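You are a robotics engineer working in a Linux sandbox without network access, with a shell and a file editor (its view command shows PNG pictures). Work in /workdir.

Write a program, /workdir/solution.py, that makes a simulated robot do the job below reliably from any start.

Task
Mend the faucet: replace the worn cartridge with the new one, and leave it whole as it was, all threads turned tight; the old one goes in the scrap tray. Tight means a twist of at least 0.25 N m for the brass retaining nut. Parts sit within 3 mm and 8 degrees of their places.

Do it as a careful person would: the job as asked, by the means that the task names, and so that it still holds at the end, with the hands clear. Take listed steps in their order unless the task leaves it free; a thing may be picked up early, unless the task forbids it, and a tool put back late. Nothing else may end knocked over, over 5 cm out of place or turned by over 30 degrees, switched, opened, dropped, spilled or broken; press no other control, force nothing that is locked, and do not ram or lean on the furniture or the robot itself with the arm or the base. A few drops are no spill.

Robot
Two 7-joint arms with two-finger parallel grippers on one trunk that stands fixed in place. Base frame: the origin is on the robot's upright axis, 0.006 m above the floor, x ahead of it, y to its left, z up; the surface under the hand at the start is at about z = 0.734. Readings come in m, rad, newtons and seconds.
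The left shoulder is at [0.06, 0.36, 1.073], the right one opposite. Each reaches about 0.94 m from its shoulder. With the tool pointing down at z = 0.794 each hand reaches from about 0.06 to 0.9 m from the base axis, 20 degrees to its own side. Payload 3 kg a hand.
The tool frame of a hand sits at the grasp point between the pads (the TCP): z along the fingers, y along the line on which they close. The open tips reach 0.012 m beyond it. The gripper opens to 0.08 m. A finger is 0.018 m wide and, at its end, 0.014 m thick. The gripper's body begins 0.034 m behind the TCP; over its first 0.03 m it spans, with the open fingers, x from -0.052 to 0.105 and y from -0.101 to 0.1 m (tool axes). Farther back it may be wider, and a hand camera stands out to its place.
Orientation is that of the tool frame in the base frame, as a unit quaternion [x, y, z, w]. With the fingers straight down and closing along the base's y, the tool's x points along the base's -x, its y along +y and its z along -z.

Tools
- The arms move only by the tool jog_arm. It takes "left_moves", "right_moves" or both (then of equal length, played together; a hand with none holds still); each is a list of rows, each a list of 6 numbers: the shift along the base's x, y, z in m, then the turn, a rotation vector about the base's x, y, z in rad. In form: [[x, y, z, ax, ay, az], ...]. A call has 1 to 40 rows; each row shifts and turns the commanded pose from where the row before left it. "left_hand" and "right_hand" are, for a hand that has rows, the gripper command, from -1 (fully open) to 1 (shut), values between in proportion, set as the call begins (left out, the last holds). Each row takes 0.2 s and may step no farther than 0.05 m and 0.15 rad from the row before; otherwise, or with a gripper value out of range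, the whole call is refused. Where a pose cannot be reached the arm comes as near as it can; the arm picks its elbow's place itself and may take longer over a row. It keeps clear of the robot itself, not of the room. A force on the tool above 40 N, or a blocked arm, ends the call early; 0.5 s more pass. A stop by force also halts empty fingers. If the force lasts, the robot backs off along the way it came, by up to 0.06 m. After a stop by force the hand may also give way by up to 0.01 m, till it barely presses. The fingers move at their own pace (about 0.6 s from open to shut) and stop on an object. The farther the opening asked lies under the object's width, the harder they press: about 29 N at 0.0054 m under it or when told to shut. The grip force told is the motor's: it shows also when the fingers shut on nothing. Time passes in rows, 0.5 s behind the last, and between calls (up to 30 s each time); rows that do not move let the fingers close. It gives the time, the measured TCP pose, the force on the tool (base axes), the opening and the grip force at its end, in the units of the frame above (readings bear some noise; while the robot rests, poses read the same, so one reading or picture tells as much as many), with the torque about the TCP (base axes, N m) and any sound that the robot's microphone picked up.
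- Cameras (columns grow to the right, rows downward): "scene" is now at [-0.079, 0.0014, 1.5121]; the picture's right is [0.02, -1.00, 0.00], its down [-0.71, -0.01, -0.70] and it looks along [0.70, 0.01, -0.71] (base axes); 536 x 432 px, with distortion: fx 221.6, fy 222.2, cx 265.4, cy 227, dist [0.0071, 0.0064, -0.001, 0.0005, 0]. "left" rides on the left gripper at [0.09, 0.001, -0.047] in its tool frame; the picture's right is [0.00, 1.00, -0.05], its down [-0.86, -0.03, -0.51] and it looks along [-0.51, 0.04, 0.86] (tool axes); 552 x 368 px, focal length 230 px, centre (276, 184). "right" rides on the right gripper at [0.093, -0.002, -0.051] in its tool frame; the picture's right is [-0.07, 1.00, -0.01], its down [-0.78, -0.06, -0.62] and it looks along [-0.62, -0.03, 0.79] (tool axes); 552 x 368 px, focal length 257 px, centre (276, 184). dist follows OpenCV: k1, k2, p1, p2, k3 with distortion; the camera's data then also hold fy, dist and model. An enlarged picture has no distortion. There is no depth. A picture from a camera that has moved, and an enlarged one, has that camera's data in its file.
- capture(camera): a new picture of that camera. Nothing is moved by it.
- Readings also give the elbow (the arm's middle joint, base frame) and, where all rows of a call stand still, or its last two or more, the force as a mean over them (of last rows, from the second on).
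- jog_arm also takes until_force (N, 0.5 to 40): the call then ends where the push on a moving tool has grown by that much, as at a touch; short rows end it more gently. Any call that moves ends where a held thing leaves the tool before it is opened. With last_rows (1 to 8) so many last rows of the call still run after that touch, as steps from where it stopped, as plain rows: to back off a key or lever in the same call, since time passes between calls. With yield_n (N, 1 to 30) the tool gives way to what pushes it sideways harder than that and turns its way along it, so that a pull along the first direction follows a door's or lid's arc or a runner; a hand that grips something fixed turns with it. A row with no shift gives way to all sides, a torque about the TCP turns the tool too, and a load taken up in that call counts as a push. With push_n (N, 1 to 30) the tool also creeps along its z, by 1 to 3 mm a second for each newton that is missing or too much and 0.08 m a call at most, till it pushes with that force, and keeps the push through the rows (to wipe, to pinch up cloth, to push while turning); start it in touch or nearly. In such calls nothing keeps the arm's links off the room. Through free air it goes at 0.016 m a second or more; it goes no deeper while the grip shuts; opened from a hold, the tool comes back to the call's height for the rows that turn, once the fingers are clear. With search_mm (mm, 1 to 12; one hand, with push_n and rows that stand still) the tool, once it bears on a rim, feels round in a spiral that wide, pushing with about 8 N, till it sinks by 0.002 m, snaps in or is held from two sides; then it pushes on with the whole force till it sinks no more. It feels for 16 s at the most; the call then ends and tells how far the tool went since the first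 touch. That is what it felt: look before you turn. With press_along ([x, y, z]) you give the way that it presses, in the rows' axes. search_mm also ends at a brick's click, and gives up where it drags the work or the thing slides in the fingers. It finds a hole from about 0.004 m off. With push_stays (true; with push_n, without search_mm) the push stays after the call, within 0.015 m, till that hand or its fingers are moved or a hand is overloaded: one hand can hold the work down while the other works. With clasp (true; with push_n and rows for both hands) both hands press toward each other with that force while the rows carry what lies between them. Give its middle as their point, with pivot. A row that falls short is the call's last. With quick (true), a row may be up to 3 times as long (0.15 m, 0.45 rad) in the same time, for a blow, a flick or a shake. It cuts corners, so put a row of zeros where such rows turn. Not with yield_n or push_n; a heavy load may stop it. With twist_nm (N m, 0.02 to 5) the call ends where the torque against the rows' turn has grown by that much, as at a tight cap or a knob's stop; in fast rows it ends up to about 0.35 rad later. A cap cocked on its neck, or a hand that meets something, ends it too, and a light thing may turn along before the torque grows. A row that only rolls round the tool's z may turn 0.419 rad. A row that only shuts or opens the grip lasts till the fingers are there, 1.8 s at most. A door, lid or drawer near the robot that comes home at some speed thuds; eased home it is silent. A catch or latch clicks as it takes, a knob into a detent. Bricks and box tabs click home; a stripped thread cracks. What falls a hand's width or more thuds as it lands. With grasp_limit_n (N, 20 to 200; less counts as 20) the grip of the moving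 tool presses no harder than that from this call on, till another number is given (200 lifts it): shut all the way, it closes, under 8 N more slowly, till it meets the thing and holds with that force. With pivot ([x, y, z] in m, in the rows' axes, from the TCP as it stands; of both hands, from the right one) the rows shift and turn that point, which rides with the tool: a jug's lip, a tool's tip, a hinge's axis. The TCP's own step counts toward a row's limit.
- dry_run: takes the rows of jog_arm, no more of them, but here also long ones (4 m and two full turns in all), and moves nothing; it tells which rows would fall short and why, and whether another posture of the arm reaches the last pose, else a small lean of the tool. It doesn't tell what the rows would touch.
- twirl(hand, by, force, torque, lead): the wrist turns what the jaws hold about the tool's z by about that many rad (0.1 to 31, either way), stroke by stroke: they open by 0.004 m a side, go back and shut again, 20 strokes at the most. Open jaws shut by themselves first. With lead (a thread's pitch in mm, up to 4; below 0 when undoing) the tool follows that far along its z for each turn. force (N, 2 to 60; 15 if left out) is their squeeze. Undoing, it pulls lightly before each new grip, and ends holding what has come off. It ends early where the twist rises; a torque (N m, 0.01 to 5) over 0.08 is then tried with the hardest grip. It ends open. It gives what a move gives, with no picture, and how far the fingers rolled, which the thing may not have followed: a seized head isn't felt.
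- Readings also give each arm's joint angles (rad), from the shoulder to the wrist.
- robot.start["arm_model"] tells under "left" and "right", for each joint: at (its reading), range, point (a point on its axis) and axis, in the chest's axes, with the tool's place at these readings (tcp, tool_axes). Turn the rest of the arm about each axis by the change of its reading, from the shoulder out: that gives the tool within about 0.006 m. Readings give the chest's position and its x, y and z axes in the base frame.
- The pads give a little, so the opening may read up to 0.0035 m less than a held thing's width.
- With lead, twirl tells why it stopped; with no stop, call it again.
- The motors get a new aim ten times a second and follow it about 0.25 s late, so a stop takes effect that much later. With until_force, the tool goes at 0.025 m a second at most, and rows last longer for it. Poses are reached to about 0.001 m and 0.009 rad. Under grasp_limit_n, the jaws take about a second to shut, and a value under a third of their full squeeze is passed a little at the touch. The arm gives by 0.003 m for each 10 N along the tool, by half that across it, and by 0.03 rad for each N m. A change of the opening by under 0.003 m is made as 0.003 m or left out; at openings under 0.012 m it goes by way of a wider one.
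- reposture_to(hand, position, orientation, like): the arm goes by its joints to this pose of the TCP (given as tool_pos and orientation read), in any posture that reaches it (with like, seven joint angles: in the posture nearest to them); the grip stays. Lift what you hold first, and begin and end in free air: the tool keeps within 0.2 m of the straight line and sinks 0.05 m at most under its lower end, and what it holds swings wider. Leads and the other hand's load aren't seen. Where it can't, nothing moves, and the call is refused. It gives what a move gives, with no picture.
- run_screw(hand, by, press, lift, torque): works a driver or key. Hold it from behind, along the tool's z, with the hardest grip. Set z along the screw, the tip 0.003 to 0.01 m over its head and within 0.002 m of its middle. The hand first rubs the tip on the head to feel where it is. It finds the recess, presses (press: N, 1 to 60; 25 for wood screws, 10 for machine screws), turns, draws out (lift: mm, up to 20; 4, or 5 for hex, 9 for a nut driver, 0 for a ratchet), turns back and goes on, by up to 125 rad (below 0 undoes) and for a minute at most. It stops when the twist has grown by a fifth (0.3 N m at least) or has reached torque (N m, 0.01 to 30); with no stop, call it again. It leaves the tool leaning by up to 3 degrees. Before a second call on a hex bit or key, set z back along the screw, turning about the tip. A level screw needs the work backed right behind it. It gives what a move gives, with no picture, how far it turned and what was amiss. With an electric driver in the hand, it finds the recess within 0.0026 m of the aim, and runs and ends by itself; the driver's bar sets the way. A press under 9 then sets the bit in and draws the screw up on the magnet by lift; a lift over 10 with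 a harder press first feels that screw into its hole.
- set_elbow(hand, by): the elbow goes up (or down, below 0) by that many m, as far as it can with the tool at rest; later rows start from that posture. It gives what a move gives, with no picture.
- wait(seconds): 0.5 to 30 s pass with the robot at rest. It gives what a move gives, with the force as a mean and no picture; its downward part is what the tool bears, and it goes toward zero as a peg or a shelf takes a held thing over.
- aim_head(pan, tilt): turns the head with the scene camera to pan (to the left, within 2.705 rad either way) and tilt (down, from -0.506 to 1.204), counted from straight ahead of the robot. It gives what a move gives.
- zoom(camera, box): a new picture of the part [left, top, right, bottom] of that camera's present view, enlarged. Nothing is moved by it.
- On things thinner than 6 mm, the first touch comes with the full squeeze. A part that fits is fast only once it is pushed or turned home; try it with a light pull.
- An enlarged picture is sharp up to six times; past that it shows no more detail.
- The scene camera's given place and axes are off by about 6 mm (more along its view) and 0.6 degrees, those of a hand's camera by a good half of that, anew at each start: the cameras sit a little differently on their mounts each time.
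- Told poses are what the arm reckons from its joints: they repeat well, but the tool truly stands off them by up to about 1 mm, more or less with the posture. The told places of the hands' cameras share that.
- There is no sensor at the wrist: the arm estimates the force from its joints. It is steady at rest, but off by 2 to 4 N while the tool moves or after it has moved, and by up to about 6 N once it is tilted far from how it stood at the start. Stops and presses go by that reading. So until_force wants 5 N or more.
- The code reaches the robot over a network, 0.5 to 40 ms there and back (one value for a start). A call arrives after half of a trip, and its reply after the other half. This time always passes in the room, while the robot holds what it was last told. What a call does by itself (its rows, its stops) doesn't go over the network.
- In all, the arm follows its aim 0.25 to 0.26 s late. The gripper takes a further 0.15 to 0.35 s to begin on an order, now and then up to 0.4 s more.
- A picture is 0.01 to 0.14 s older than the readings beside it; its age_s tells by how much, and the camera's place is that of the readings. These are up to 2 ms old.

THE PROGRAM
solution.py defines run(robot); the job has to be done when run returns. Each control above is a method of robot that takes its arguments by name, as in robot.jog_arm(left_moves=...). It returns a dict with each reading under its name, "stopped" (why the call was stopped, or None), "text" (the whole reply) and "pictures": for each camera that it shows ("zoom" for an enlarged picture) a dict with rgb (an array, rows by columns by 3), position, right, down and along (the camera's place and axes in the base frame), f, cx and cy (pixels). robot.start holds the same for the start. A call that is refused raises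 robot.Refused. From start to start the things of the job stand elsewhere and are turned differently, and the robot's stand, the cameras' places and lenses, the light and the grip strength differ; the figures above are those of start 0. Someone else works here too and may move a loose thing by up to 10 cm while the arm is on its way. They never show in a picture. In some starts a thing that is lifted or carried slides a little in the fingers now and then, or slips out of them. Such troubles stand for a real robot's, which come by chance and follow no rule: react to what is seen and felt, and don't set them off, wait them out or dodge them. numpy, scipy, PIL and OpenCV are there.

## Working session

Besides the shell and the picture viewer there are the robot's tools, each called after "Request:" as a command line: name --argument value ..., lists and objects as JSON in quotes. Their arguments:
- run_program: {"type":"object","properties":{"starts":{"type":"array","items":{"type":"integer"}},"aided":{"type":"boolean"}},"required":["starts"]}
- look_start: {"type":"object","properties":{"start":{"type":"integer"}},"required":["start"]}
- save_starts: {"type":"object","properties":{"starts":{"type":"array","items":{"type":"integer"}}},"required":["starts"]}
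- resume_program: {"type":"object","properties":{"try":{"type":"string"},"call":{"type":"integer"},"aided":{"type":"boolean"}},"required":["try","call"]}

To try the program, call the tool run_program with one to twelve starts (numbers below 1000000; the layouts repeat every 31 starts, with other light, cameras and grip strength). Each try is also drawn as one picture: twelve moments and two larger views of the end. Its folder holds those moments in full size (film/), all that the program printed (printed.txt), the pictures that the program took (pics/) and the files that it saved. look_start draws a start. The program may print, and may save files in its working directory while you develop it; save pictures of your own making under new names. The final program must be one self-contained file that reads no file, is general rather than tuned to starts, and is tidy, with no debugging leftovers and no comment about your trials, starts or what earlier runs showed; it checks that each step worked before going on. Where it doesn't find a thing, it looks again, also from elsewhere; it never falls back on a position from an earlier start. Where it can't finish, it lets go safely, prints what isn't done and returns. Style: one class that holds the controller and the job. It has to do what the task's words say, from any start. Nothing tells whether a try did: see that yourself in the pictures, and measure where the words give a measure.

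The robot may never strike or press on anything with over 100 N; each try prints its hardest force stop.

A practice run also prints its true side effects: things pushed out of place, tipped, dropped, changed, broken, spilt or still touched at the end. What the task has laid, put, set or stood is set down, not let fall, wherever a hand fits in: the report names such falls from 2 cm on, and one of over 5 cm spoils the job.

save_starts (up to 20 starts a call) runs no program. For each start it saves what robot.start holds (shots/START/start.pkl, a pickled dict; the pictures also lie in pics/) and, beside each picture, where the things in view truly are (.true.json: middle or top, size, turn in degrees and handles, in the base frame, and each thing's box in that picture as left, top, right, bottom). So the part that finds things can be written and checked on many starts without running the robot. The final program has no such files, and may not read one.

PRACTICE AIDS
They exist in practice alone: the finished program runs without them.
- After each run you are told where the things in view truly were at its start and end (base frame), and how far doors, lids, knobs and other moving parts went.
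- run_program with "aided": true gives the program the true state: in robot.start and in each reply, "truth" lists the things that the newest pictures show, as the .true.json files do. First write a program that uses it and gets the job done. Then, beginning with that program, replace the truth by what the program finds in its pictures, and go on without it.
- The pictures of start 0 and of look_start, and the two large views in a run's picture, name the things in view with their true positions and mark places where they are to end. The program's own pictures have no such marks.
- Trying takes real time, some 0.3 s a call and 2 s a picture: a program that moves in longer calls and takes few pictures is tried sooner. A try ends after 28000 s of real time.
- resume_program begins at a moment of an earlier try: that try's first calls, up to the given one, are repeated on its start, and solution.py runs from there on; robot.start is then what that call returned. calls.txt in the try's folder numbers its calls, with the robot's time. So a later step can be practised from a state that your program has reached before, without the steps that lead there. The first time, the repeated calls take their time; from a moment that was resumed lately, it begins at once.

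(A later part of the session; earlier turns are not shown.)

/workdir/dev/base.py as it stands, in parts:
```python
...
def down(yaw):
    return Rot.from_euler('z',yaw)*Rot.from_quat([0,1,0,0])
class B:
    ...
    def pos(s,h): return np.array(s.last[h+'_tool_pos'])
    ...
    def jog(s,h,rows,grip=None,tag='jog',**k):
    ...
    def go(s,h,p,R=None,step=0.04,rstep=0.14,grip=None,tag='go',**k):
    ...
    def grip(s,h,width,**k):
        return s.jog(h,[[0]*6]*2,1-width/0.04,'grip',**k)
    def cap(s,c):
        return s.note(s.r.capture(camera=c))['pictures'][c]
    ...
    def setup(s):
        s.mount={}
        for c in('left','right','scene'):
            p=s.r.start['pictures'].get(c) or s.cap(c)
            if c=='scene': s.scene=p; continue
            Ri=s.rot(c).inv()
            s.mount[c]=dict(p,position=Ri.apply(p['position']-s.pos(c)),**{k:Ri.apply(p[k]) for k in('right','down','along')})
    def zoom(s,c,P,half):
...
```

View /workdir/pics/m.png

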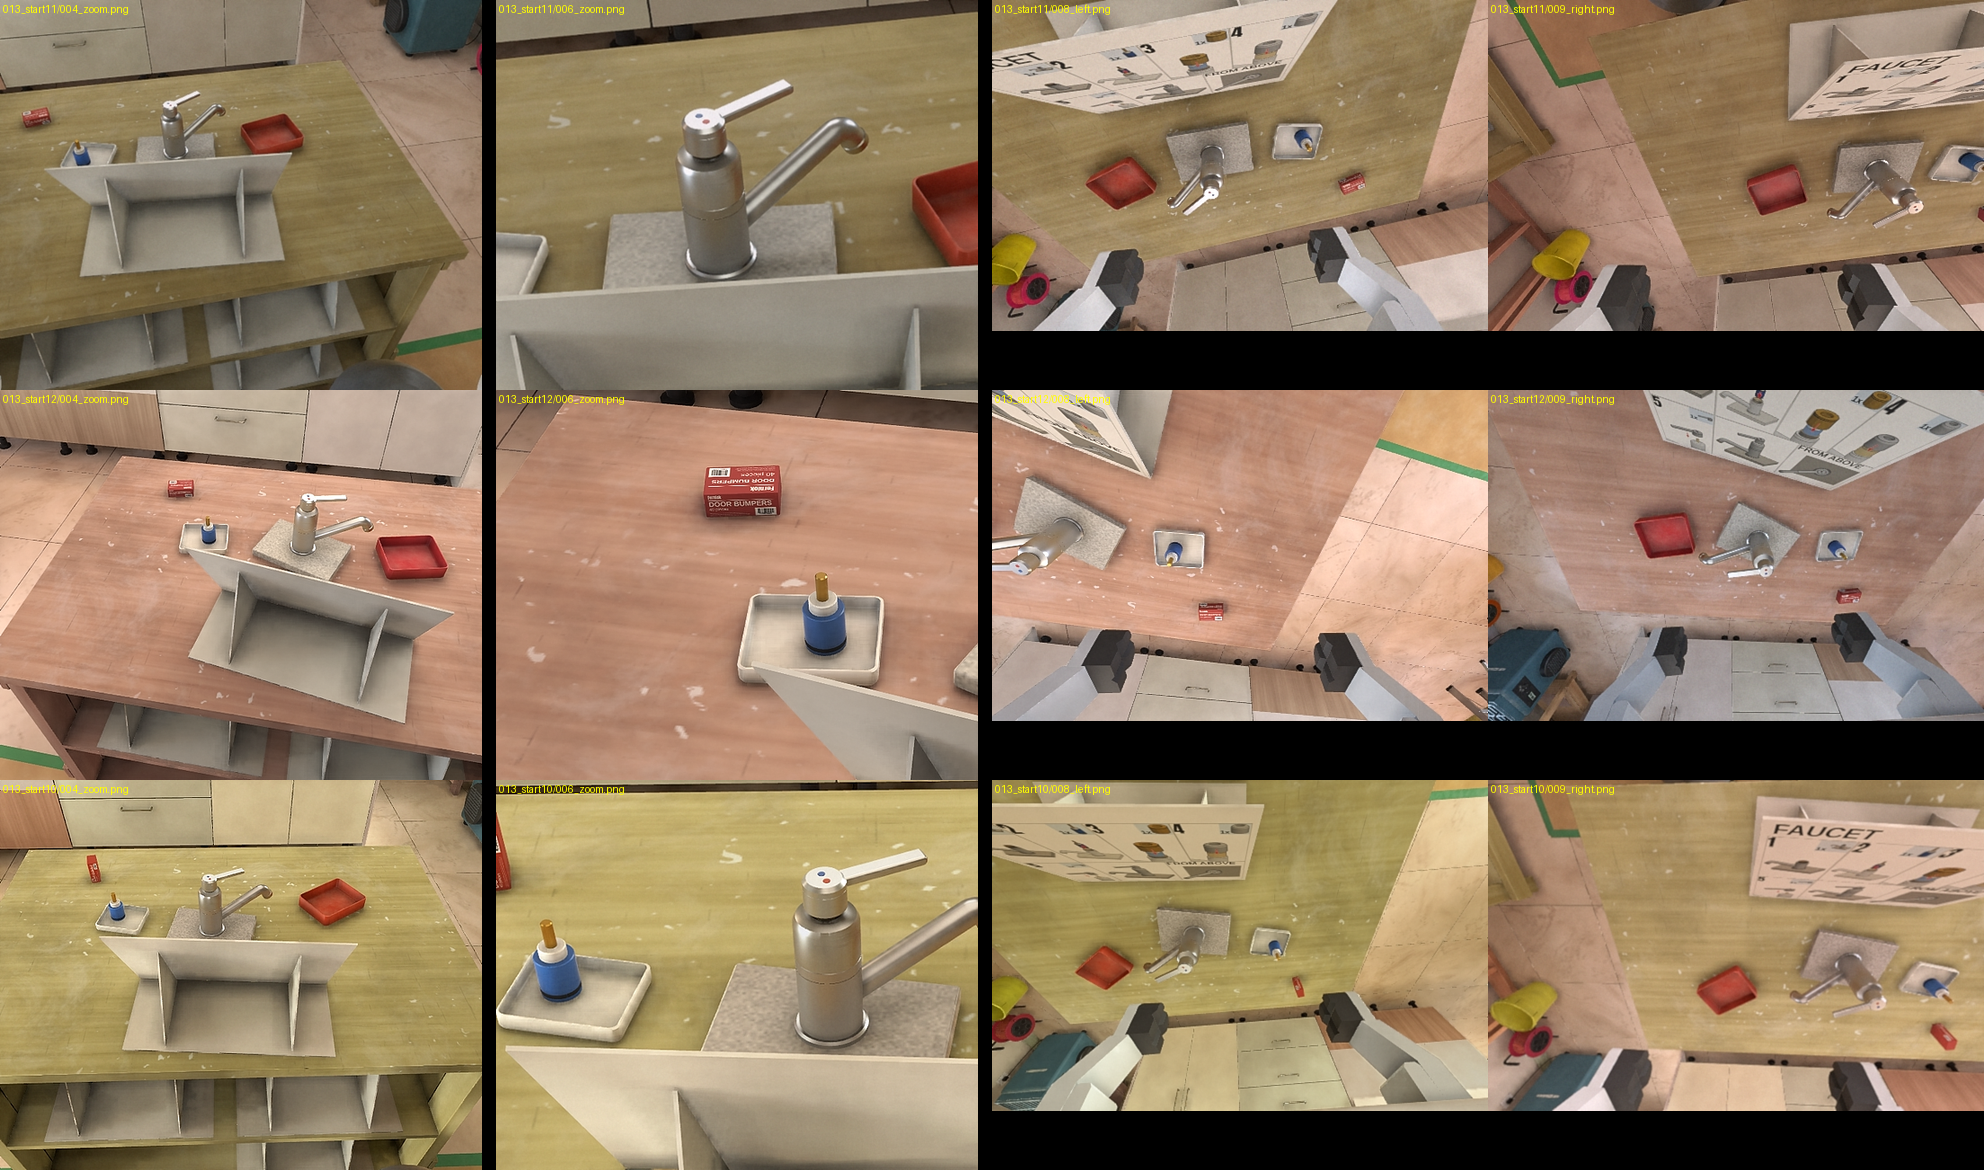

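Request:
run_program --starts '[0,2,3,4,6,8,9,14]' --aided true

```text
start 0: the program ran to its end; ended at 7 s after 9 calls; force stops 0; side effects: none; picture: runs/014_start0/film.png
truly, at the start (base frame, m): kitchen faucet middle [0.631, 0.008, 0.794], turned -92.0 degrees; new cartridge middle [0.692, -0.226, 0.777], turned -162.0 degrees; dome cover middle [0.647, -0.014, 0.854], turned -92.0 degrees; faucet lever middle [0.629, 0.017, 0.895], turned -92.0 degrees; scrap tray top [0.623, 0.239, 0.738], turned -80.0 degrees; scrap tray middle [0.623, 0.239, 0.752], turned -80.0 degrees; red bumper box middle [0.512, -0.374, 0.746], turned -72.0 degrees
truly, at the end (base frame, m): kitchen faucet middle [0.631, 0.008, 0.794], turned -92.0 degrees; new cartridge middle [0.692, -0.226, 0.777], turned -162.0 degrees; dome cover middle [0.647, -0.014, 0.854], turned -92.0 degrees; faucet lever middle [0.629, 0.017, 0.895], turned -92.0 degrees; worn cartridge middle [0.647, -0.014, 0.861], turned -92.0 degrees; scrap tray top [0.623, 0.239, 0.738], turned -80.0 degrees

start 2: the program ran to its end; ended at 8 s after 9 calls; force stops 0; side effects: none; picture: runs/014_start2/film.png
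truly, at the start (base frame, m): kitchen faucet middle [0.696, -0.032, 0.807], turned -96.0 degrees; new cartridge middle [0.577, -0.27, 0.79], turned 48.0 degrees; dome cover middle [0.711, -0.055, 0.867], turned -96.0 degrees; faucet lever middle [0.694, -0.023, 0.908], turned -96.0 degrees; scrap tray top [0.749, 0.193, 0.752], turned -97.0 degrees; white parts tray middle [0.58, -0.252, 0.757], turned -128.0 degrees; red bumper box middle [0.395, -0.339, 0.761], turned -92.0 degrees
truly, at the end (base frame, m): kitchen faucet middle [0.696, -0.032, 0.807], turned -96.0 degrees; new cartridge middle [0.577, -0.27, 0.79], turned 48.0 degrees; dome cover middle [0.711, -0.055, 0.867], turned -96.0 degrees; faucet lever middle [0.694, -0.023, 0.908], turned -96.0 degrees; scrap tray top [0.749, 0.193, 0.752], turned -97.0 degrees

start 3: the program ran to its end; ended at 6 s after 9 calls; force stops 0; side effects: none; picture: runs/014_start3/film.png
truly, at the start (base frame, m): kitchen faucet middle [0.701, -0.02, 0.791], turned -125.0 degrees; new cartridge middle [0.601, -0.248, 0.777], turned -49.0 degrees; dome cover middle [0.703, -0.045, 0.846], turned -125.0 degrees; faucet lever middle [0.703, -0.012, 0.882], turned -125.0 degrees; scrap tray top [0.615, 0.222, 0.742], turned -107.0 degrees; scrap tray middle [0.615, 0.222, 0.756], turned -107.0 degrees; white parts tray middle [0.578, -0.235, 0.747], turned -107.0 degrees; red bumper box middle [0.429, -0.361, 0.751], turned -81.0 degrees
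truly, at the end (base frame, m): kitchen faucet middle [0.701, -0.02, 0.791], turned -125.0 degrees; new cartridge middle [0.601, -0.248, 0.777], turned -49.0 degrees; dome cover middle [0.703, -0.045, 0.846], turned -125.0 degrees; faucet lever middle [0.703, -0.012, 0.882], turned -125.0 degrees; scrap tray top [0.615, 0.222, 0.742], turned -107.0 degrees

start 4: the program ran to its end; ended at 7 s after 9 calls; force stops 0; side effects: none; picture: runs/014_start4/film.png
truly, at the start (base frame, m): kitchen faucet middle [0.571, 0.029, 0.804], turned -104.0 degrees; new cartridge middle [0.594, -0.246, 0.788], turned -55.0 degrees; dome cover middle [0.582, 0.005, 0.862], turned -104.0 degrees; faucet lever middle [0.57, 0.037, 0.901], turned -104.0 degrees; scrap tray top [0.602, 0.269, 0.751], turned -56.0 degrees; white parts tray middle [0.575, -0.229, 0.756], turned -66.0 degrees; scrap tray middle [0.602, 0.269, 0.765], turned -56.0 degrees; red bumper box middle [0.409, -0.329, 0.759], turned -80.0 degrees
truly, at the end (base frame, m): kitchen faucet middle [0.571, 0.029, 0.804], turned -104.0 degrees; new cartridge middle [0.594, -0.246, 0.788], turned -55.0 degrees; dome cover middle [0.582, 0.005, 0.862], turned -104.0 degrees; faucet lever middle [0.57, 0.037, 0.901], turned -104.0 degrees; worn cartridge middle [0.582, 0.005, 0.868], turned -104.0 degrees; scrap tray top [0.602, 0.269, 0.751], turned -56.0 degrees

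start 6: the program ran to its end; ended at 6 s after 9 calls; force stops 0; side effects: none; picture: runs/014_start6/film.png
truly, at the start (base frame, m): kitchen faucet middle [0.549, 0.062, 0.802], turned -83.0 degrees; new cartridge middle [0.664, -0.23, 0.785], turned -3.0 degrees; dome cover middle [0.569, 0.043, 0.862], turned -83.0 degrees; faucet lever middle [0.546, 0.07, 0.903], turned -83.0 degrees; scrap tray top [0.642, 0.288, 0.747], turned -80.0 degrees; white parts tray middle [0.665, -0.205, 0.752], turned -95.0 degrees; scrap tray middle [0.642, 0.288, 0.761], turned -80.0 degrees; red bumper box middle [0.41, -0.345, 0.755], turned -53.0 degrees
truly, at the end (base frame, m): kitchen faucet middle [0.549, 0.062, 0.802], turned -83.0 degrees; new cartridge middle [0.664, -0.23, 0.785], turned -3.0 degrees; dome cover middle [0.569, 0.043, 0.862], turned -83.0 degrees; faucet lever middle [0.546, 0.07, 0.903], turned -83.0 degrees; worn cartridge middle [0.569, 0.043, 0.87], turned -83.0 degrees; scrap tray top [0.642, 0.288, 0.747], turned -80.0 degrees

start 8: the program ran to its end; ended at 8 s after 9 calls; force stops 0; side effects: none; picture: runs/014_start8/film.png
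truly, at the start (base frame, m): kitchen faucet middle [0.661, -0.077, 0.789], turned -100.0 degrees; new cartridge middle [0.581, -0.273, 0.773], turned -45.0 degrees; dome cover middle [0.674, -0.1, 0.848], turned -100.0 degrees; faucet lever middle [0.66, -0.068, 0.887], turned -100.0 degrees; scrap tray top [0.592, 0.22, 0.736], turned -84.0 degrees; scrap tray middle [0.592, 0.22, 0.748], turned -84.0 degrees; faucet leaflet middle [0.888, -0.052, 0.864], turned -90.0 degrees; red bumper box middle [0.403, -0.419, 0.744], turned -81.0 degrees; white parts tray middle [0.593, -0.273, 0.74], turned -88.0 degrees
truly, at the end (base frame, m): kitchen faucet middle [0.661, -0.077, 0.789], turned -100.0 degrees; new cartridge middle [0.581, -0.273, 0.773], turned -45.0 degrees; dome cover middle [0.674, -0.1, 0.848], turned -100.0 degrees; faucet lever middle [0.66, -0.068, 0.887], turned -100.0 degrees; scrap tray top [0.592, 0.22, 0.736], turned -84.0 degrees

start 9: the program ran to its end; ended at 7 s after 9 calls; force stops 0; side effects: none; picture: runs/014_start9/film.png
truly, at the start (base frame, m): kitchen faucet middle [0.639, 0.018, 0.799], turned -147.0 degrees; new cartridge middle [0.629, -0.228, 0.783], turned 151.0 degrees; dome cover middle [0.631, -0.008, 0.859], turned -147.0 degrees; faucet lever middle [0.645, 0.025, 0.899], turned -147.0 degrees; scrap tray top [0.709, 0.233, 0.745], turned -114.0 degrees; white parts tray middle [0.615, -0.226, 0.75], turned -68.0 degrees; scrap tray middle [0.709, 0.233, 0.76], turned -114.0 degrees; red bumper box middle [0.433, -0.368, 0.753], turned -82.0 degrees
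truly, at the end (base frame, m): kitchen faucet middle [0.639, 0.018, 0.799], turned -147.0 degrees; new cartridge middle [0.629, -0.228, 0.783], turned 151.0 degrees; dome cover middle [0.631, -0.008, 0.859], turned -147.0 degrees; faucet lever middle [0.645, 0.025, 0.899], turned -147.0 degrees; worn cartridge middle [0.631, -0.008, 0.866], turned -147.0 degrees; scrap tray top [0.709, 0.233, 0.745], turned -114.0 degrees

start 14: the program ran to its end; ended at 6 s after 9 calls; force stops 0; side effects: none; picture: runs/014_start14/film.png
truly, at the start (base frame, m): kitchen faucet middle [0.553, -0.021, 0.799], turned -59.0 degrees; new cartridge middle [0.701, -0.202, 0.783], turned 27.0 degrees; dome cover middle [0.578, -0.029, 0.858], turned -59.0 degrees; faucet lever middle [0.547, -0.015, 0.898], turned -59.0 degrees; scrap tray top [0.622, 0.245, 0.746], turned -75.0 degrees; scrap tray middle [0.622, 0.245, 0.759], turned -75.0 degrees; red bumper box middle [0.541, -0.424, 0.754], turned -62.0 degrees; white parts tray middle [0.699, -0.179, 0.751], turned -98.0 degrees
truly, at the end (base frame, m): kitchen faucet middle [0.553, -0.021, 0.799], turned -59.0 degrees; new cartridge middle [0.701, -0.202, 0.783], turned 27.0 degrees; dome cover middle [0.578, -0.029, 0.858], turned -59.0 degrees; faucet lever middle [0.547, -0.015, 0.898], turned -59.0 degrees; worn cartridge middle [0.578, -0.029, 0.865], turned -59.0 degrees; scrap tray top [0.622, 0.245, 0.746], turned -75.0 degrees
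```

```bash
cd /workdir; cat > dev/e9.py <<'EOF'
import pickle
def run(robot):
    b=B(robot); b.setup(); h='right'; log=[]
    def shot(tag,c,P,half):
        p=b.zoom(c,P,half) if half else b.cap(c)
        log.append(dict(tag=tag,cam=c,pic=p,truth=dict(b.truth),last={k:v for k,v in b.last.items() if k not in('pictures','truth')}))
    try: job(robot,b,h,shot)
    finally: pickle.dump(log,open('log.pkl','wb'))
    print('\n'*3000)
def job(robot,b,h,shot):
    ax=np.array(b.truth['dome cover']['centre'][:2]); lv=b.truth['faucet lever']; top=lv['foot_top_z'][1]
    T=b.truth['kitchen faucet']['foot_top_z'][0]; s=(top-T)/0.175
    P=np.r_[ax,top]
    b.go('right',[0.45,-0.42,1.15])
    for c,sg in(('left',-1),('right',1)):
        az=np.arctan2(ax[1]+0.36*sg,ax[0]-0.06)
        for yaw,tilt,off in[(0,0,(0,0,0.16)),(-1.4,0,(0,0,0.1)),(-1.4,0,(0,0,0.035)),(0,0,(0.05,0,0.05)),(0,0.3,(0.02,0.05,0.09)),(0,-0.3,(0.02,-0.05,0.07)),(0,0,(0,0,0.035)),(1.5,0,(0,0,0.035)),(2.8,0,(0,0,0.035)),(2.8,0,(0,0,0.14))]:
            R=down(az+sg*yaw)*Rot.from_euler('y',-tilt)
            b.go(c,P-R.apply(off),R); shot('cal',c,P,0.025)
        b.go(c,[*ax,1.05],down(az))
        if c=='left':
            b.go(c,[ax[0],0.3,1.05],down(-1.57))
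            b.go(c,[ax[0]+0.02,ax[1]+0.27,T+0.2],down(-1.62)*Rot.from_euler('y',-1.0))
    def side(tag): shot(tag,'left',[*ax,T+0.14*s],0.06)
    def take(P,z,R,w):
        b.go(h,[*P,T+0.23],R,grip=1-w/0.04,tag='over'); b.go(h,[*P,z],R,step=0.02,tag='down'); b.grip(h,0)
    def put(P,z,R,w):
        b.go(h,[*P,T+0.23],R,tag='over'); b.go(h,[*P,z+0.004],R,step=0.02,tag='down'); b.go(h,[*P,z],R,step=0.001,tag='set'); b.grip(h,w)
    def up(): b.go(h,[*b.cmd[h][0][:2],T+0.23],step=0.01,tag='up')
    def views(tag,P,half):
        for yaw,off in[(-0.9,0.07),(0.4,0.045),(1.7,0.07)]:
            if yaw<0: b.go(h,[*b.cmd[h][0][:2],P[2]+off])
            b.go(h,np.array(P)+[0,0,off],down(yaw)); shot(tag,h,np.array(P)-[0,0,0.025],half)
    def held(tag):
        shot(tag,h,None,0); shot(tag,h,b.pos(h)+[0,0,-0.015],0.04)
    side('side_whole')
    RL=down(np.radians(lv['yaw']+35)); RL2=RL*Rot.from_euler('y',np.radians(-13))
    take(ax,top-0.012,RL,0.056); up(); held('held_lever'); shot('side_lever','left',[ax[0]-0.02,ax[1],T+0.23],0.05)
    RL2=down(0)*Rot.from_euler('y',np.radians(-13))
    put([0.47,-0.19],T+0.0305*s-0.012,RL2,0.056); views('lever',[0.45,-0.19,T+0.04],0.07); up()
    views('on_dome',[*ax,T+0.166*s],0.045); side('side_dome')
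    take(ax,T+0.135*s,down(0.4),0.08); up(); held('held_dome'); shot('side_dome2','left',[*ax,T+0.21],0.05); put([0.45,-0.07],T+0.036*s,down(0.4),0.08); views('dome',[0.45,-0.07,T+0.042],0.045); up()
    views('on_nut',[*ax,T+0.166*s],0.045); side('side_nut')
    y0=np.radians((lv['yaw']+15)%30-90)
    take(ax,T+0.135*s,down(y0),0.065)
    for i in range(4):
        if i==0:
            for k in range(8): b.jog(h,[[0,0,0.0015*5/360,0,0,np.radians(5)]]+[[0]*6]*2,tag='loosen')
            b.jog(h,[[0,0,0.0015*20/360,0,0,np.radians(20)]]*13,tag='stroke')
        else: b.jog(h,[[0,0,0.0015*20/360,0,0,np.radians(20)]]*15,tag='stroke')
        side('side_turn')
        z=b.pos(h)[2]
        b.jog(h,[[0,0,0.002,0,0,0]]*2+[[0]*6],tag='pull')
        if b.pos(h)[2]>z+0.003: break
        b.jog(h,[[0,0,-0.002,0,0,0]]*2,tag='back')
        b.grip(h,0.065)
        b.jog(h,[[0,0,0,0,0,-np.radians(20)]]*15,tag='return'); b.grip(h,0)
    up(); held('held_nut'); shot('side_nut2','left',[*ax,T+0.21],0.05); b.go(h,[*ax,T+0.23],down(1.5)); put([0.44,0.04],T+0.034*s,down(0.4),0.08); views('nut',[0.44,0.04,T+0.04],0.045); up()
    views('on_old',[*ax,T+0.166*s],0.045); side('side_old')
    take(ax,T+0.135*s,down(0.4),0.056); up(); held('held_old'); shot('side_old2','left',[*ax,T+0.21],0.05);side('side_ring')
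    put([0.42,0.15],T+0.046*s,down(0.4),0.056); views('old',[0.42,0.15,T+0.077],0.055); up()
    N=b.truth['new cartridge']['centre'][:2]
    b.go(h,[*N,T+0.23],down(0)); views('new',[*N,T+0.081],0.055); up()
    b.go('left',[0.55,0.2,1.1],down(-1.57)*Rot.from_euler('y',-1.0))
    b.go(h,[0.82,-0.36,0.9],down(0)); shot('arm','left',None,0); shot('arm','left',[0.66,-0.36,1.05],0.22)
    b.go('left',[0.45,0.45,1.2],down(0))
    b.go('left',[0.82,0.36,0.9],down(0)); shot('arm','scene',None,0)
EOF
cat dev/base.py dev/e9.py > solution.py
```

```text
(no output)
```

Request:
run_program --starts '[0,3,8]' --aided true

```text
start 0: the program ran to its end; ended at 269 s after 189 calls; force stops 0; side effects: none; picture: runs/015_start0/film.png
truly, at the start (base frame, m): kitchen faucet middle [0.631, 0.008, 0.794], turned -92.0 degrees; new cartridge middle [0.692, -0.226, 0.777], turned -162.0 degrees; dome cover middle [0.647, -0.014, 0.854], turned -92.0 degrees; faucet lever middle [0.629, 0.017, 0.895], turned -92.0 degrees; scrap tray top [0.623, 0.239, 0.738], turned -80.0 degrees; scrap tray middle [0.623, 0.239, 0.752], turned -80.0 degrees; red bumper box middle [0.512, -0.374, 0.746], turned -72.0 degrees
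truly, at the end (base frame, m): kitchen faucet middle [0.631, 0.008, 0.794], turned -92.0 degrees; new cartridge middle [0.692, -0.226, 0.777], turned -162.0 degrees; brass retaining nut middle [0.441, 0.04, 0.751], turned -112.0 degrees; dome cover middle [0.45, -0.07, 0.755], turned -92.0 degrees; faucet lever middle [0.435, -0.19, 0.743], turned -36.0 degrees; worn cartridge middle [0.42, 0.15, 0.773], turned -93.0 degrees; scrap tray top [0.623, 0.239, 0.738], turned -80.0 degrees; white parts tray middle [0.686, -0.218, 0.743], turned -87.0 degrees; scrap tray middle [0.623, 0.239, 0.752], turned -80.0 degrees; red bumper box middle [0.512, -0.374, 0.746], turned -72.0 degrees; faucet leaflet middle [0.945, -0.008, 0.867], turned -93.0 degrees

start 3: the program crashed; ended at 13 s after 12 calls; force stops 0; side effects: none; picture: runs/015_start3/film.png
truly, at the start (base frame, m): kitchen faucet middle [0.701, -0.02, 0.791], turned -125.0 degrees; new cartridge middle [0.601, -0.248, 0.777], turned -49.0 degrees; dome cover middle [0.703, -0.045, 0.846], turned -125.0 degrees; faucet lever middle [0.703, -0.012, 0.882], turned -125.0 degrees; scrap tray top [0.615, 0.222, 0.742], turned -107.0 degrees; scrap tray middle [0.615, 0.222, 0.756], turned -107.0 degrees; white parts tray middle [0.578, -0.235, 0.747], turned -107.0 degrees; red bumper box middle [0.429, -0.361, 0.751], turned -81.0 degrees
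truly, at the end (base frame, m): kitchen faucet middle [0.701, -0.02, 0.791], turned -125.0 degrees; new cartridge middle [0.601, -0.248, 0.777], turned -49.0 degrees; dome cover middle [0.703, -0.045, 0.846], turned -125.0 degrees; faucet lever middle [0.703, -0.012, 0.882], turned -125.0 degrees; scrap tray top [0.615, 0.222, 0.742], turned -107.0 degrees; faucet leaflet middle [0.923, -0.006, 0.871], turned -98.0 degrees; white parts tray middle [0.578, -0.235, 0.747], turned -107.0 degrees; scrap tray middle [0.615, 0.222, 0.756], turned -107.0 degrees; red bumper box middle [0.429, -0.361, 0.751], turned -81.0 degrees
go t 1.7 p [ 0.4492 -0.4205  1.1505] yaw -0.0 F [1.9, -0.6, -0.6] T [0.08, 0.14, -0.04] w 0.0801 0.1 | []
go t 3.8 p [ 0.7029 -0.0446  1.055 ] yaw -32.0 F [0.9, 3.0, 1.1] T [-0.21, 0.18, 0.18] w 0.0801 0.1 | []
    T kitchen faucet [0.701, -0.02, 0.791] [0.225, 0.162, 0.107] -125.0 0 [0.738, 0.845]
    T new cartridge [0.601, -0.248, 0.777] [0.033, 0.033, 0.069] -49.0 0 [0.742, 0.811]
    T dome cover [0.703, -0.045, 0.846] [0.05, 0.05, 0.037] -125.0 0 [0.827, 0.865]
    T faucet lever [0.703, -0.012, 0.882] [0.085, 0.068, 0.024] -125.0 0 [0.87, 0.895]
    T faucet leaflet [0.923, -0.006, 0.871] [0.42, 0.193, 0.265] -98.0 0 [0.738, 1.003]
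    T white parts tray [0.578, -0.235, 0.747] [0.117, 0.094, 0.017] -107.0 0 [0.738, 0.756]
    T red bumper box [0.429, -0.361, 0.751] [0.071, 0.046, 0.026] -81.0 0 [0.738, 0.764]
    T scrap tray [0.615, 0.222, 0.756] [0.15, 0.111, 0.035] -107.0 0 [0.738, 0.774]
go t 6.4 p [ 0.7031 -0.0443  0.9941] yaw 48.0 F [0.4, 0.3, 1.1] T [-0.1, -0.12, 0.11] w 0.0801 0.1 | []
go t 7.3 p [ 0.7034 -0.0443  0.9297] yaw 47.9 F [-1.3, 0.6, 0.8] T [-0.05, -0.16, 0.08] w 0.0801 0.0 | []
go t 9.8 p [ 0.7397 -0.0675  0.943 ] yaw -24.3 F [0.7, 0.6, 0.2] T [-0.27, -0.03, 0.43] w 0.0801 0.0 | ['left hand out of reach, approached as far as the arm can: row 10 (row 10: the arm is stretched; short by 0.007 m and 0.14 rad)']
go t 11.3 p [ 0.6645 -0.0792  0.9845] yaw -23.8 F [-0.2, -0.1, -0.5] T [-0.09, 0.07, 0.04] w 0.0801 0.0 | []
go t 12.7 p [ 0.7263 -0.04    0.9644] yaw -24.4 F [1.6, 0.9, 1.0] T [-0.12, 0.08, 0.23] w 0.0801 0.0 | ['left hand out of reach, approached as far as the arm can: row 4 (row 4: the arm is stretched; short by 0.016 m and 0.087 rad)']
Traceback (most recent call last):
  File "solution.py", line 76, in run
    try: job(robot,b,h,shot)
         ~~~^^^^^^^^^^^^^^^^
  File "solution.py", line 88, in job
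    b.go(c,P-R.apply(off),R); shot('cal',c,P,0.025)
    ~~~~^^^^^^^^^^^^^^^^^^^^
  File "solution.py", line 44, in go
    assert np.linalg.norm(s.pos(h)-p)<0.01
           ^^^^^^^^^^^^^^^^^^^^^^^^^^^^^^^
AssertionError

start 8: the program crashed; ended at 10 s after 8 calls; force stops 0; side effects: none; picture: runs/015_start8/film.png
truly, at the start (base frame, m): kitchen faucet middle [0.661, -0.077, 0.789], turned -100.0 degrees; new cartridge middle [0.581, -0.273, 0.773], turned -45.0 degrees; dome cover middle [0.674, -0.1, 0.848], turned -100.0 degrees; faucet lever middle [0.66, -0.068, 0.887], turned -100.0 degrees; scrap tray top [0.592, 0.22, 0.736], turned -84.0 degrees; scrap tray middle [0.592, 0.22, 0.748], turned -84.0 degrees; faucet leaflet middle [0.888, -0.052, 0.864], turned -90.0 degrees; red bumper box middle [0.403, -0.419, 0.744], turned -81.0 degrees; white parts tray middle [0.593, -0.273, 0.74], turned -88.0 degrees
truly, at the end (base frame, m): kitchen faucet middle [0.661, -0.077, 0.789], turned -100.0 degrees; new cartridge middle [0.581, -0.273, 0.773], turned -45.0 degrees; dome cover middle [0.674, -0.1, 0.848], turned -100.0 degrees; faucet lever middle [0.66, -0.068, 0.887], turned -100.0 degrees; scrap tray top [0.592, 0.22, 0.736], turned -84.0 degrees; faucet leaflet middle [0.888, -0.052, 0.864], turned -90.0 degrees; white parts tray middle [0.593, -0.273, 0.74], turned -88.0 degrees; red bumper box middle [0.403, -0.419, 0.744], turned -81.0 degrees; scrap tray middle [0.592, 0.22, 0.748], turned -84.0 degrees
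go t 1.1 p [ 0.4496 -0.4205  1.1495] yaw -0.0 F [1.9, 3.1, 0.3] T [-0.28, 0.3, 0.02] w 0.08 0.0 | []
go t 3.8 p [ 0.6743 -0.0994  1.0605] yaw -36.8 F [0.1, 0.0, -0.1] T [0.0, 0.16, 0.0] w 0.08 0.1 | []
    T kitchen faucet [0.661, -0.077, 0.789] [0.243, 0.175, 0.115] -100.0 0 [0.732, 0.847]
    T new cartridge [0.581, -0.273, 0.773] [0.036, 0.036, 0.075] -45.0 0 [0.735, 0.81]
    T dome cover [0.674, -0.1, 0.848] [0.054, 0.054, 0.04] -100.0 0 [0.828, 0.868]
    T faucet lever [0.66, -0.068, 0.887] [0.092, 0.073, 0.026] -100.0 0 [0.874, 0.9]
    T faucet leaflet [0.888, -0.052, 0.864] [0.42, 0.193, 0.265] -90.0 0 [0.732, 0.997]
    T white parts tray [0.593, -0.273, 0.74] [0.115, 0.095, 0.017] -88.0 0 [0.732, 0.749]
    T red bumper box [0.403, -0.419, 0.744] [0.068, 0.043, 0.025] -81.0 0 [0.732, 0.757]
go t 6.5 p [ 0.6746 -0.0985  0.9999] yaw 43.5 F [-0.9, 1.9, 1.6] T [-0.2, -0.16, 0.06] w 0.08 0.0 | []
    T scrap tray [0.592, 0.22, 0.748] [0.148, 0.113, 0.033] -84.0 0 [0.732, 0.765]
go t 8.2 p [ 0.6745 -0.1     0.9345] yaw 43.4 F [0.9, 0.2, 0.8] T [-0.09, -0.06, 0.14] w 0.08 0.1 | []
go t 10.3 p [ 0.7022 -0.1211  0.9458] yaw -16.8 F [0.2, -0.5, -0.2] T [-0.04, 0.0, 0.03] w 0.08 0.1 | ['left hand out of reach, approached as far as the arm can: row 8 (row 8: the arm is stretched; short by 0.005 m and 0.07 rad)']
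Traceback (most recent call last):
  File "solution.py", line 76, in run
    try: job(robot,b,h,shot)
         ~~~^^^^^^^^^^^^^^^^
  File "solution.py", line 88, in job
    b.go(c,P-R.apply(off),R); shot('cal',c,P,0.025)
    ~~~~^^^^^^^^^^^^^^^^^^^^
  File "solution.py", line 44, in go
    assert np.linalg.norm(s.pos(h)-p)<0.01
           ^^^^^^^^^^^^^^^^^^^^^^^^^^^^^^^
AssertionError
```

```bash
cd /workdir; grep '^loosen\|^stroke\|^pull\|^return\|^grip\|brass' runs/015_start0/printed.txt | cut -c1-160 | sed -n 6,34p
```

```text
grip t 138.6 p [ 0.6476 -0.0144  0.8674] yaw -77.1 F [-1.4, 0.3, -1.0] T [0.05, -0.09, -0.12] w 0.0479 29.7 | []
loosen t 139.7 p [ 0.6477 -0.0144  0.8674] yaw -72.0 F [-3.1, -0.9, -0.9] T [0.26, -0.29, 0.0] w 0.0479 28.7 | []
loosen t 140.8 p [ 0.6477 -0.0144  0.8674] yaw -67.2 F [-1.8, -0.7, -0.2] T [-0.26, 0.41, 0.1] w 0.0479 29.0 | []
loosen t 142.0 p [ 0.6477 -0.0144  0.8675] yaw -61.8 F [-2.1, -0.8, -0.4] T [0.15, 0.09, 0.06] w 0.0479 29.2 | []
loosen t 143.1 p [ 0.6477 -0.0144  0.8675] yaw -56.8 F [-2.9, -1.0, -0.1] T [-0.15, 0.2, 0.0] w 0.0479 29.3 | []
loosen t 144.2 p [ 0.6478 -0.0144  0.8675] yaw -52.1 F [-1.9, -1.0, -0.2] T [0.16, 0.1, 0.06] w 0.0479 28.9 | []
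loosen t 145.3 p [ 0.6478 -0.0143  0.8675] yaw -46.9 F [-4.0, -2.1, 1.2] T [-0.2, 0.23, 0.03] w 0.0479 28.8 | []
loosen t 146.4 p [ 0.6478 -0.0143  0.8675] yaw -42.2 F [-5.5, -1.3, -0.9] T [0.25, -0.48, 0.02] w 0.0479 28.8 | []
loosen t 147.5 p [ 0.6478 -0.0143  0.8676] yaw -36.8 F [-5.3, -0.5, -0.6] T [-0.3, 0.27, 0.02] w 0.0479 29.3 | []
stroke t 150.7 p [ 0.6473 -0.0145  0.8689] yaw -137.1 F [-3.3, -1.0, -0.4] T [0.14, 0.3, 0.19] w 0.0479 29.0 | []
    T brass retaining nut [0.648, -0.014, 0.853] [0.05, 0.05, 0.034] -152.0 0 [0.836, 0.87]
pull t 151.8 p [ 0.6474 -0.0145  0.8689] yaw -137.1 F [-1.3, 1.4, -9.1] T [0.08, -0.02, 0.15] w 0.0479 28.5 | []
grip t 154.9 p [ 0.6474 -0.0144  0.8689] yaw -137.2 F [1.9, -0.8, -1.3] T [0.06, 0.25, 0.16] w 0.0648 0.1 | []
return t 158.5 p [ 0.6484 -0.0146  0.8695] yaw -77.5 F [0.1, -1.0, -1.2] T [0.11, -0.12, 0.0] w 0.0648 0.2 | []
grip t 160.3 p [ 0.6477 -0.0147  0.8691] yaw -77.0 F [-3.8, -1.5, -2.3] T [0.26, -0.13, 0.07] w 0.0479 28.9 | []
stroke t 163.8 p [ 0.6471 -0.0147  0.8704] yaw -137.1 F [-8.8, -1.2, 0.0] T [0.0, -0.2, -0.04] w 0.0479 29.0 | []
    T brass retaining nut [0.648, -0.014, 0.854] [0.05, 0.05, 0.034] 148.0 0 [0.837, 0.871]
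pull t 164.9 p [ 0.6471 -0.0147  0.8704] yaw -137.1 F [-7.0, 0.5, -8.1] T [0.0, -0.28, -0.01] w 0.0479 29.2 | []
grip t 167.4 p [ 0.6471 -0.0147  0.8704] yaw -137.1 F [-1.0, -1.0, -1.4] T [0.09, -0.16, 0.01] w 0.0648 0.1 | []
return t 171.1 p [ 0.6485 -0.0138  0.8706] yaw -76.9 F [0.2, 1.0, -1.7] T [-0.09, 0.07, -0.11] w 0.0648 0.0 | []
grip t 172.9 p [ 0.6476 -0.0144  0.8705] yaw -76.9 F [-2.7, -1.4, -1.9] T [0.04, 0.07, -0.01] w 0.0479 29.2 | []
stroke t 176.4 p [ 0.648  -0.0142  0.8718] yaw -136.8 F [-2.6, 0.9, -1.1] T [-0.13, -0.06, 0.07] w 0.0479 28.9 | []
    T brass retaining nut [0.648, -0.014, 0.856] [0.05, 0.05, 0.034] 88.0 0 [0.839, 0.873]
pull t 177.5 p [ 0.6486 -0.0144  0.8755] yaw -137.0 F [-1.8, 0.1, -2.6] T [-0.08, -0.23, 0.05] w 0.0479 28.9 | []
    T brass retaining nut [0.649, -0.014, 0.947] [0.05, 0.05, 0.034] 88.0 0 [0.93, 0.964]
grip t 191.7 p [0.4412 0.0399 0.7676] yaw 23.1 F [0.5, -0.7, -1.8] T [0.12, -0.02, 0.06] w 0.0798 0.1 | []
    T brass retaining nut [0.441, 0.04, 0.751] [0.05, 0.05, 0.034] -112.0 0 [0.734, 0.768]
grip t 219.5 p [ 0.6491 -0.0133  0.8682] yaw 23.2 F [4.0, -0.5, -0.5] T [0.14, -0.04, 0.09] w 0.0357 29.4 | []
grip t 230.1 p [0.4212 0.1503 0.7802] yaw 23.1 F [-0.8, -1.4, -1.4] T [0.13, -0.1, 0.04] w 0.0556 0.0 | []
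```

```bash
cd /workdir; cat > dev/v0.py <<'EOF'
import numpy as np, cv2, pickle, json
from scipy.spatial.transform import Rotation as Rot
from scipy.optimize import least_squares
np.set_printoptions(precision=4,suppress=True,linewidth=200)
class V:
    def __init__(s,p,tool=None):
        s.rgb=p['rgb']; s.o=np.array(p['position'],float); s.A=np.array([p['right'],p['down'],p['along']],float)
        s.f=p['f']; s.c=np.array([p['cx'],p['cy']]); s.tool=tool; s.o0=s.o; s.A0=s.A
    def fix(s,m):
        s.o=s.o0+s.A0.T@m[:3]; s.A=Rot.from_rotvec(m[3:6]).as_matrix()@s.A0; return s
    def proj(s,P):
        q=(np.asarray(P)-s.o)@s.A.T; return s.c+s.f*q[...,:2]/q[...,2:]-0.5
    def ray(s,uv):
        uv=(np.asarray(uv,float)+0.5-s.c)/s.f; return np.concatenate([uv,np.ones_like(uv[...,:1])],-1)@s.A
    def onz(s,uv,z):
        d=s.ray(uv); return s.o+d*((z-s.o[2])/d[...,2:])
def dots(rgb):
    im=np.log(cv2.GaussianBlur(rgb.astype(np.float32),(0,0),1)+10); out=[]
    for ch in(im[...,0]-im[...,1],im[...,2]-im[...,0]):
        sm=cv2.GaussianBlur(ch,(0,0),6)-cv2.GaussianBlur(ch,(0,0),40)
        H,W=sm.shape; sm[:,:W//4]=0; sm[:,-W//4:]=0; sm[:H//5]=0; sm[-H//5:]=0
        y,x=np.unravel_index(sm.argmax(),sm.shape)
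        t=(cv2.GaussianBlur(ch,(0,0),4)[y,x]+np.median(ch[y-45:y+45,x-45:x+45]))/2
        n,l,st,c=cv2.connectedComponentsWithStats((ch>t).astype(np.uint8)); out.append((c[l[y,x]],st[l[y,x]]))
    return out
log=pickle.load(open('/workdir/runs/015_start0/log.pkl','rb'))
mount={}
for c in('left','right'):
    L=[e for e in log if e['tag']=='cal' and e['cam']==c]
    vs=[V(e['pic']) for e in L]; dd=[dots(v.rgb) for v in vs]; ds=[np.array([d[0][0],d[1][0]]) for d in dd]
    def res(x):
        P=x[6:12].reshape(2,3)
        return np.concatenate([((v.fix(x).proj(P)-d)*np.linalg.norm(P[0]-v.o)/v.f).ravel() for v,d in zip(vs,ds)])*1e3
    x0=np.r_[np.zeros(6),0.647,-0.014,0.909,0.647,-0.014,0.909]
    r=least_squares(res,x0,x_scale=1e-3,loss='soft_l1',f_scale=0.2); mount[c]=r.x[:6]
    if __name__=='__main__':
        print(c,r.x[:3]*1e3,np.degrees(r.x[3:6]),(r.x[6:9]+r.x[9:12])/2,np.linalg.norm(r.x[6:9]-r.x[9:12]),r.x[6:9]-r.x[9:12]); print(r.fun.reshape(-1,4).round(2).T)
        print('sd',np.sqrt(np.diag(np.linalg.inv(r.jac.T@r.jac)))*0.1*1e3)
        print([round(d[0][1][2]/v.f*((r.x[6:9]-v.o)@v.A[2])*1e3,2) for d,v in zip(dd,vs)])
    mount[c+'P']=(r.x[6:9]+r.x[9:12])/2
EOF
python3 dev/v0.py
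cat > dev/side.py <<'EOF'
from v0 import *
P=mount['leftP']; tiles=[]
for e in log:
    if e['tag'].startswith('side') and e['tag']!='side_turn':
        v=V(e['pic']).fix(mount['left'])
        d=P-v.o; d[2]=0; print(e['tag'],v.o,np.linalg.norm(d)); d/=np.linalg.norm(d); u=np.array([d[1],-d[0],0])
        z0={'side_lever':1.0,'side_dome2':0.99,'side_nut2':0.99,'side_old2':1.0}.get(e['tag'],0.914)
        X,Z=np.meshgrid((np.arange(480)-240)/6000,z0-np.arange(570)/6000)
        W=np.array([*P[:2],0])+X[...,None]*u+Z[...,None]*[0,0,1]
        uv=v.proj(W).astype(np.float32); im=cv2.remap(v.rgb,uv[...,0],uv[...,1],cv2.INTER_CUBIC)
        for k in range(0,570,30):
            cv2.line(im,(0,k),(20,k),(0,255,0)); cv2.putText(im,'%d'%round((z0-0.734)*1e3-k/6),(22,k+4),0,0.4,(0,255,0))
            for j in range(0,480,30): im[k,j]=(0,255,0);im[k,j+1]=(0,255,0);im[k+1,j]=(0,255,0)
        tiles.append(im)
tiles=[t for i,t in enumerate(tiles) if i!=1]
cv2.imwrite('/workdir/pics/m.png',np.vstack([np.hstack(tiles[:4]),np.hstack(tiles[4:8])])[...,::-1])
EOF
cd dev; python3 side.py | head -1
```

```text
left [-2.7532 -1.4435 -7.3105] [-0.1871  0.1852 -0.0939] [ 0.6478 -0.0137  0.9085] 0.010339619289879282 [0.0087 0.0056 0.    ]
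[[-0.06 -0.18  0.08 -0.14  0.13  0.32 -0.04  0.12 -0.11 -0.  ]
 [-0.01 -0.17 -0.08 -0.21  0.2   0.1  -0.03 -0.03  0.31  0.  ]
 [ 0.   -0.24  0.05 -0.13  0.13  0.31 -0.04  0.07 -0.08 -0.05]
 [-0.01 -0.2  -0.1  -0.22  0.21  0.12 -0.05  0.03  0.36 -0.01]]
sd [0.1953 0.2558 0.3915 0.8982 1.0587 1.6821 0.0487 0.0427 0.4186 0.0459 0.0416 0.4174]
[np.float64(5.85), np.float64(5.75), np.float64(5.78), np.float64(5.93), np.float64(5.79), np.float64(6.05), np.float64(5.56), np.float64(5.55), np.float64(5.69), np.float64(5.88)]
right [ 1.4769 -1.7107  2.3423] [0.0398 0.2501 0.1323] [ 0.6474 -0.0141  0.9077] 0.010509605454908859 [0.0089 0.0056 0.    ]
[[-0.08  0.02 -0.11 -0.07  0.41 -0.09  0.28 -0.11  0.01  0.01]
 [-0.3   0.33 -0.24  0.    0.23  0.13 -0.04 -0.06 -0.11  0.07]
 [-0.1   0.01 -0.07 -0.07  0.41 -0.07  0.29 -0.12  0.04  0.01]
 [-0.35  0.31 -0.23 -0.    0.18  0.16 -0.03 -0.07 -0.11  0.09]]
sd [0.1621 0.282  0.3754 0.9587 1.1194 1.6092 0.0459 0.0428 0.4294 0.0502 0.0492 0.4275]
[np.float64(6.06), np.float64(6.11), np.float64(5.97), np.float64(6.12), np.float64(6.19), np.float64(6.19), np.float64(5.98), np.float64(6.06), np.float64(5.66), np.float64(5.94)]
side_whole [0.6659 0.3472 0.8817] 0.3612894428825478
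```

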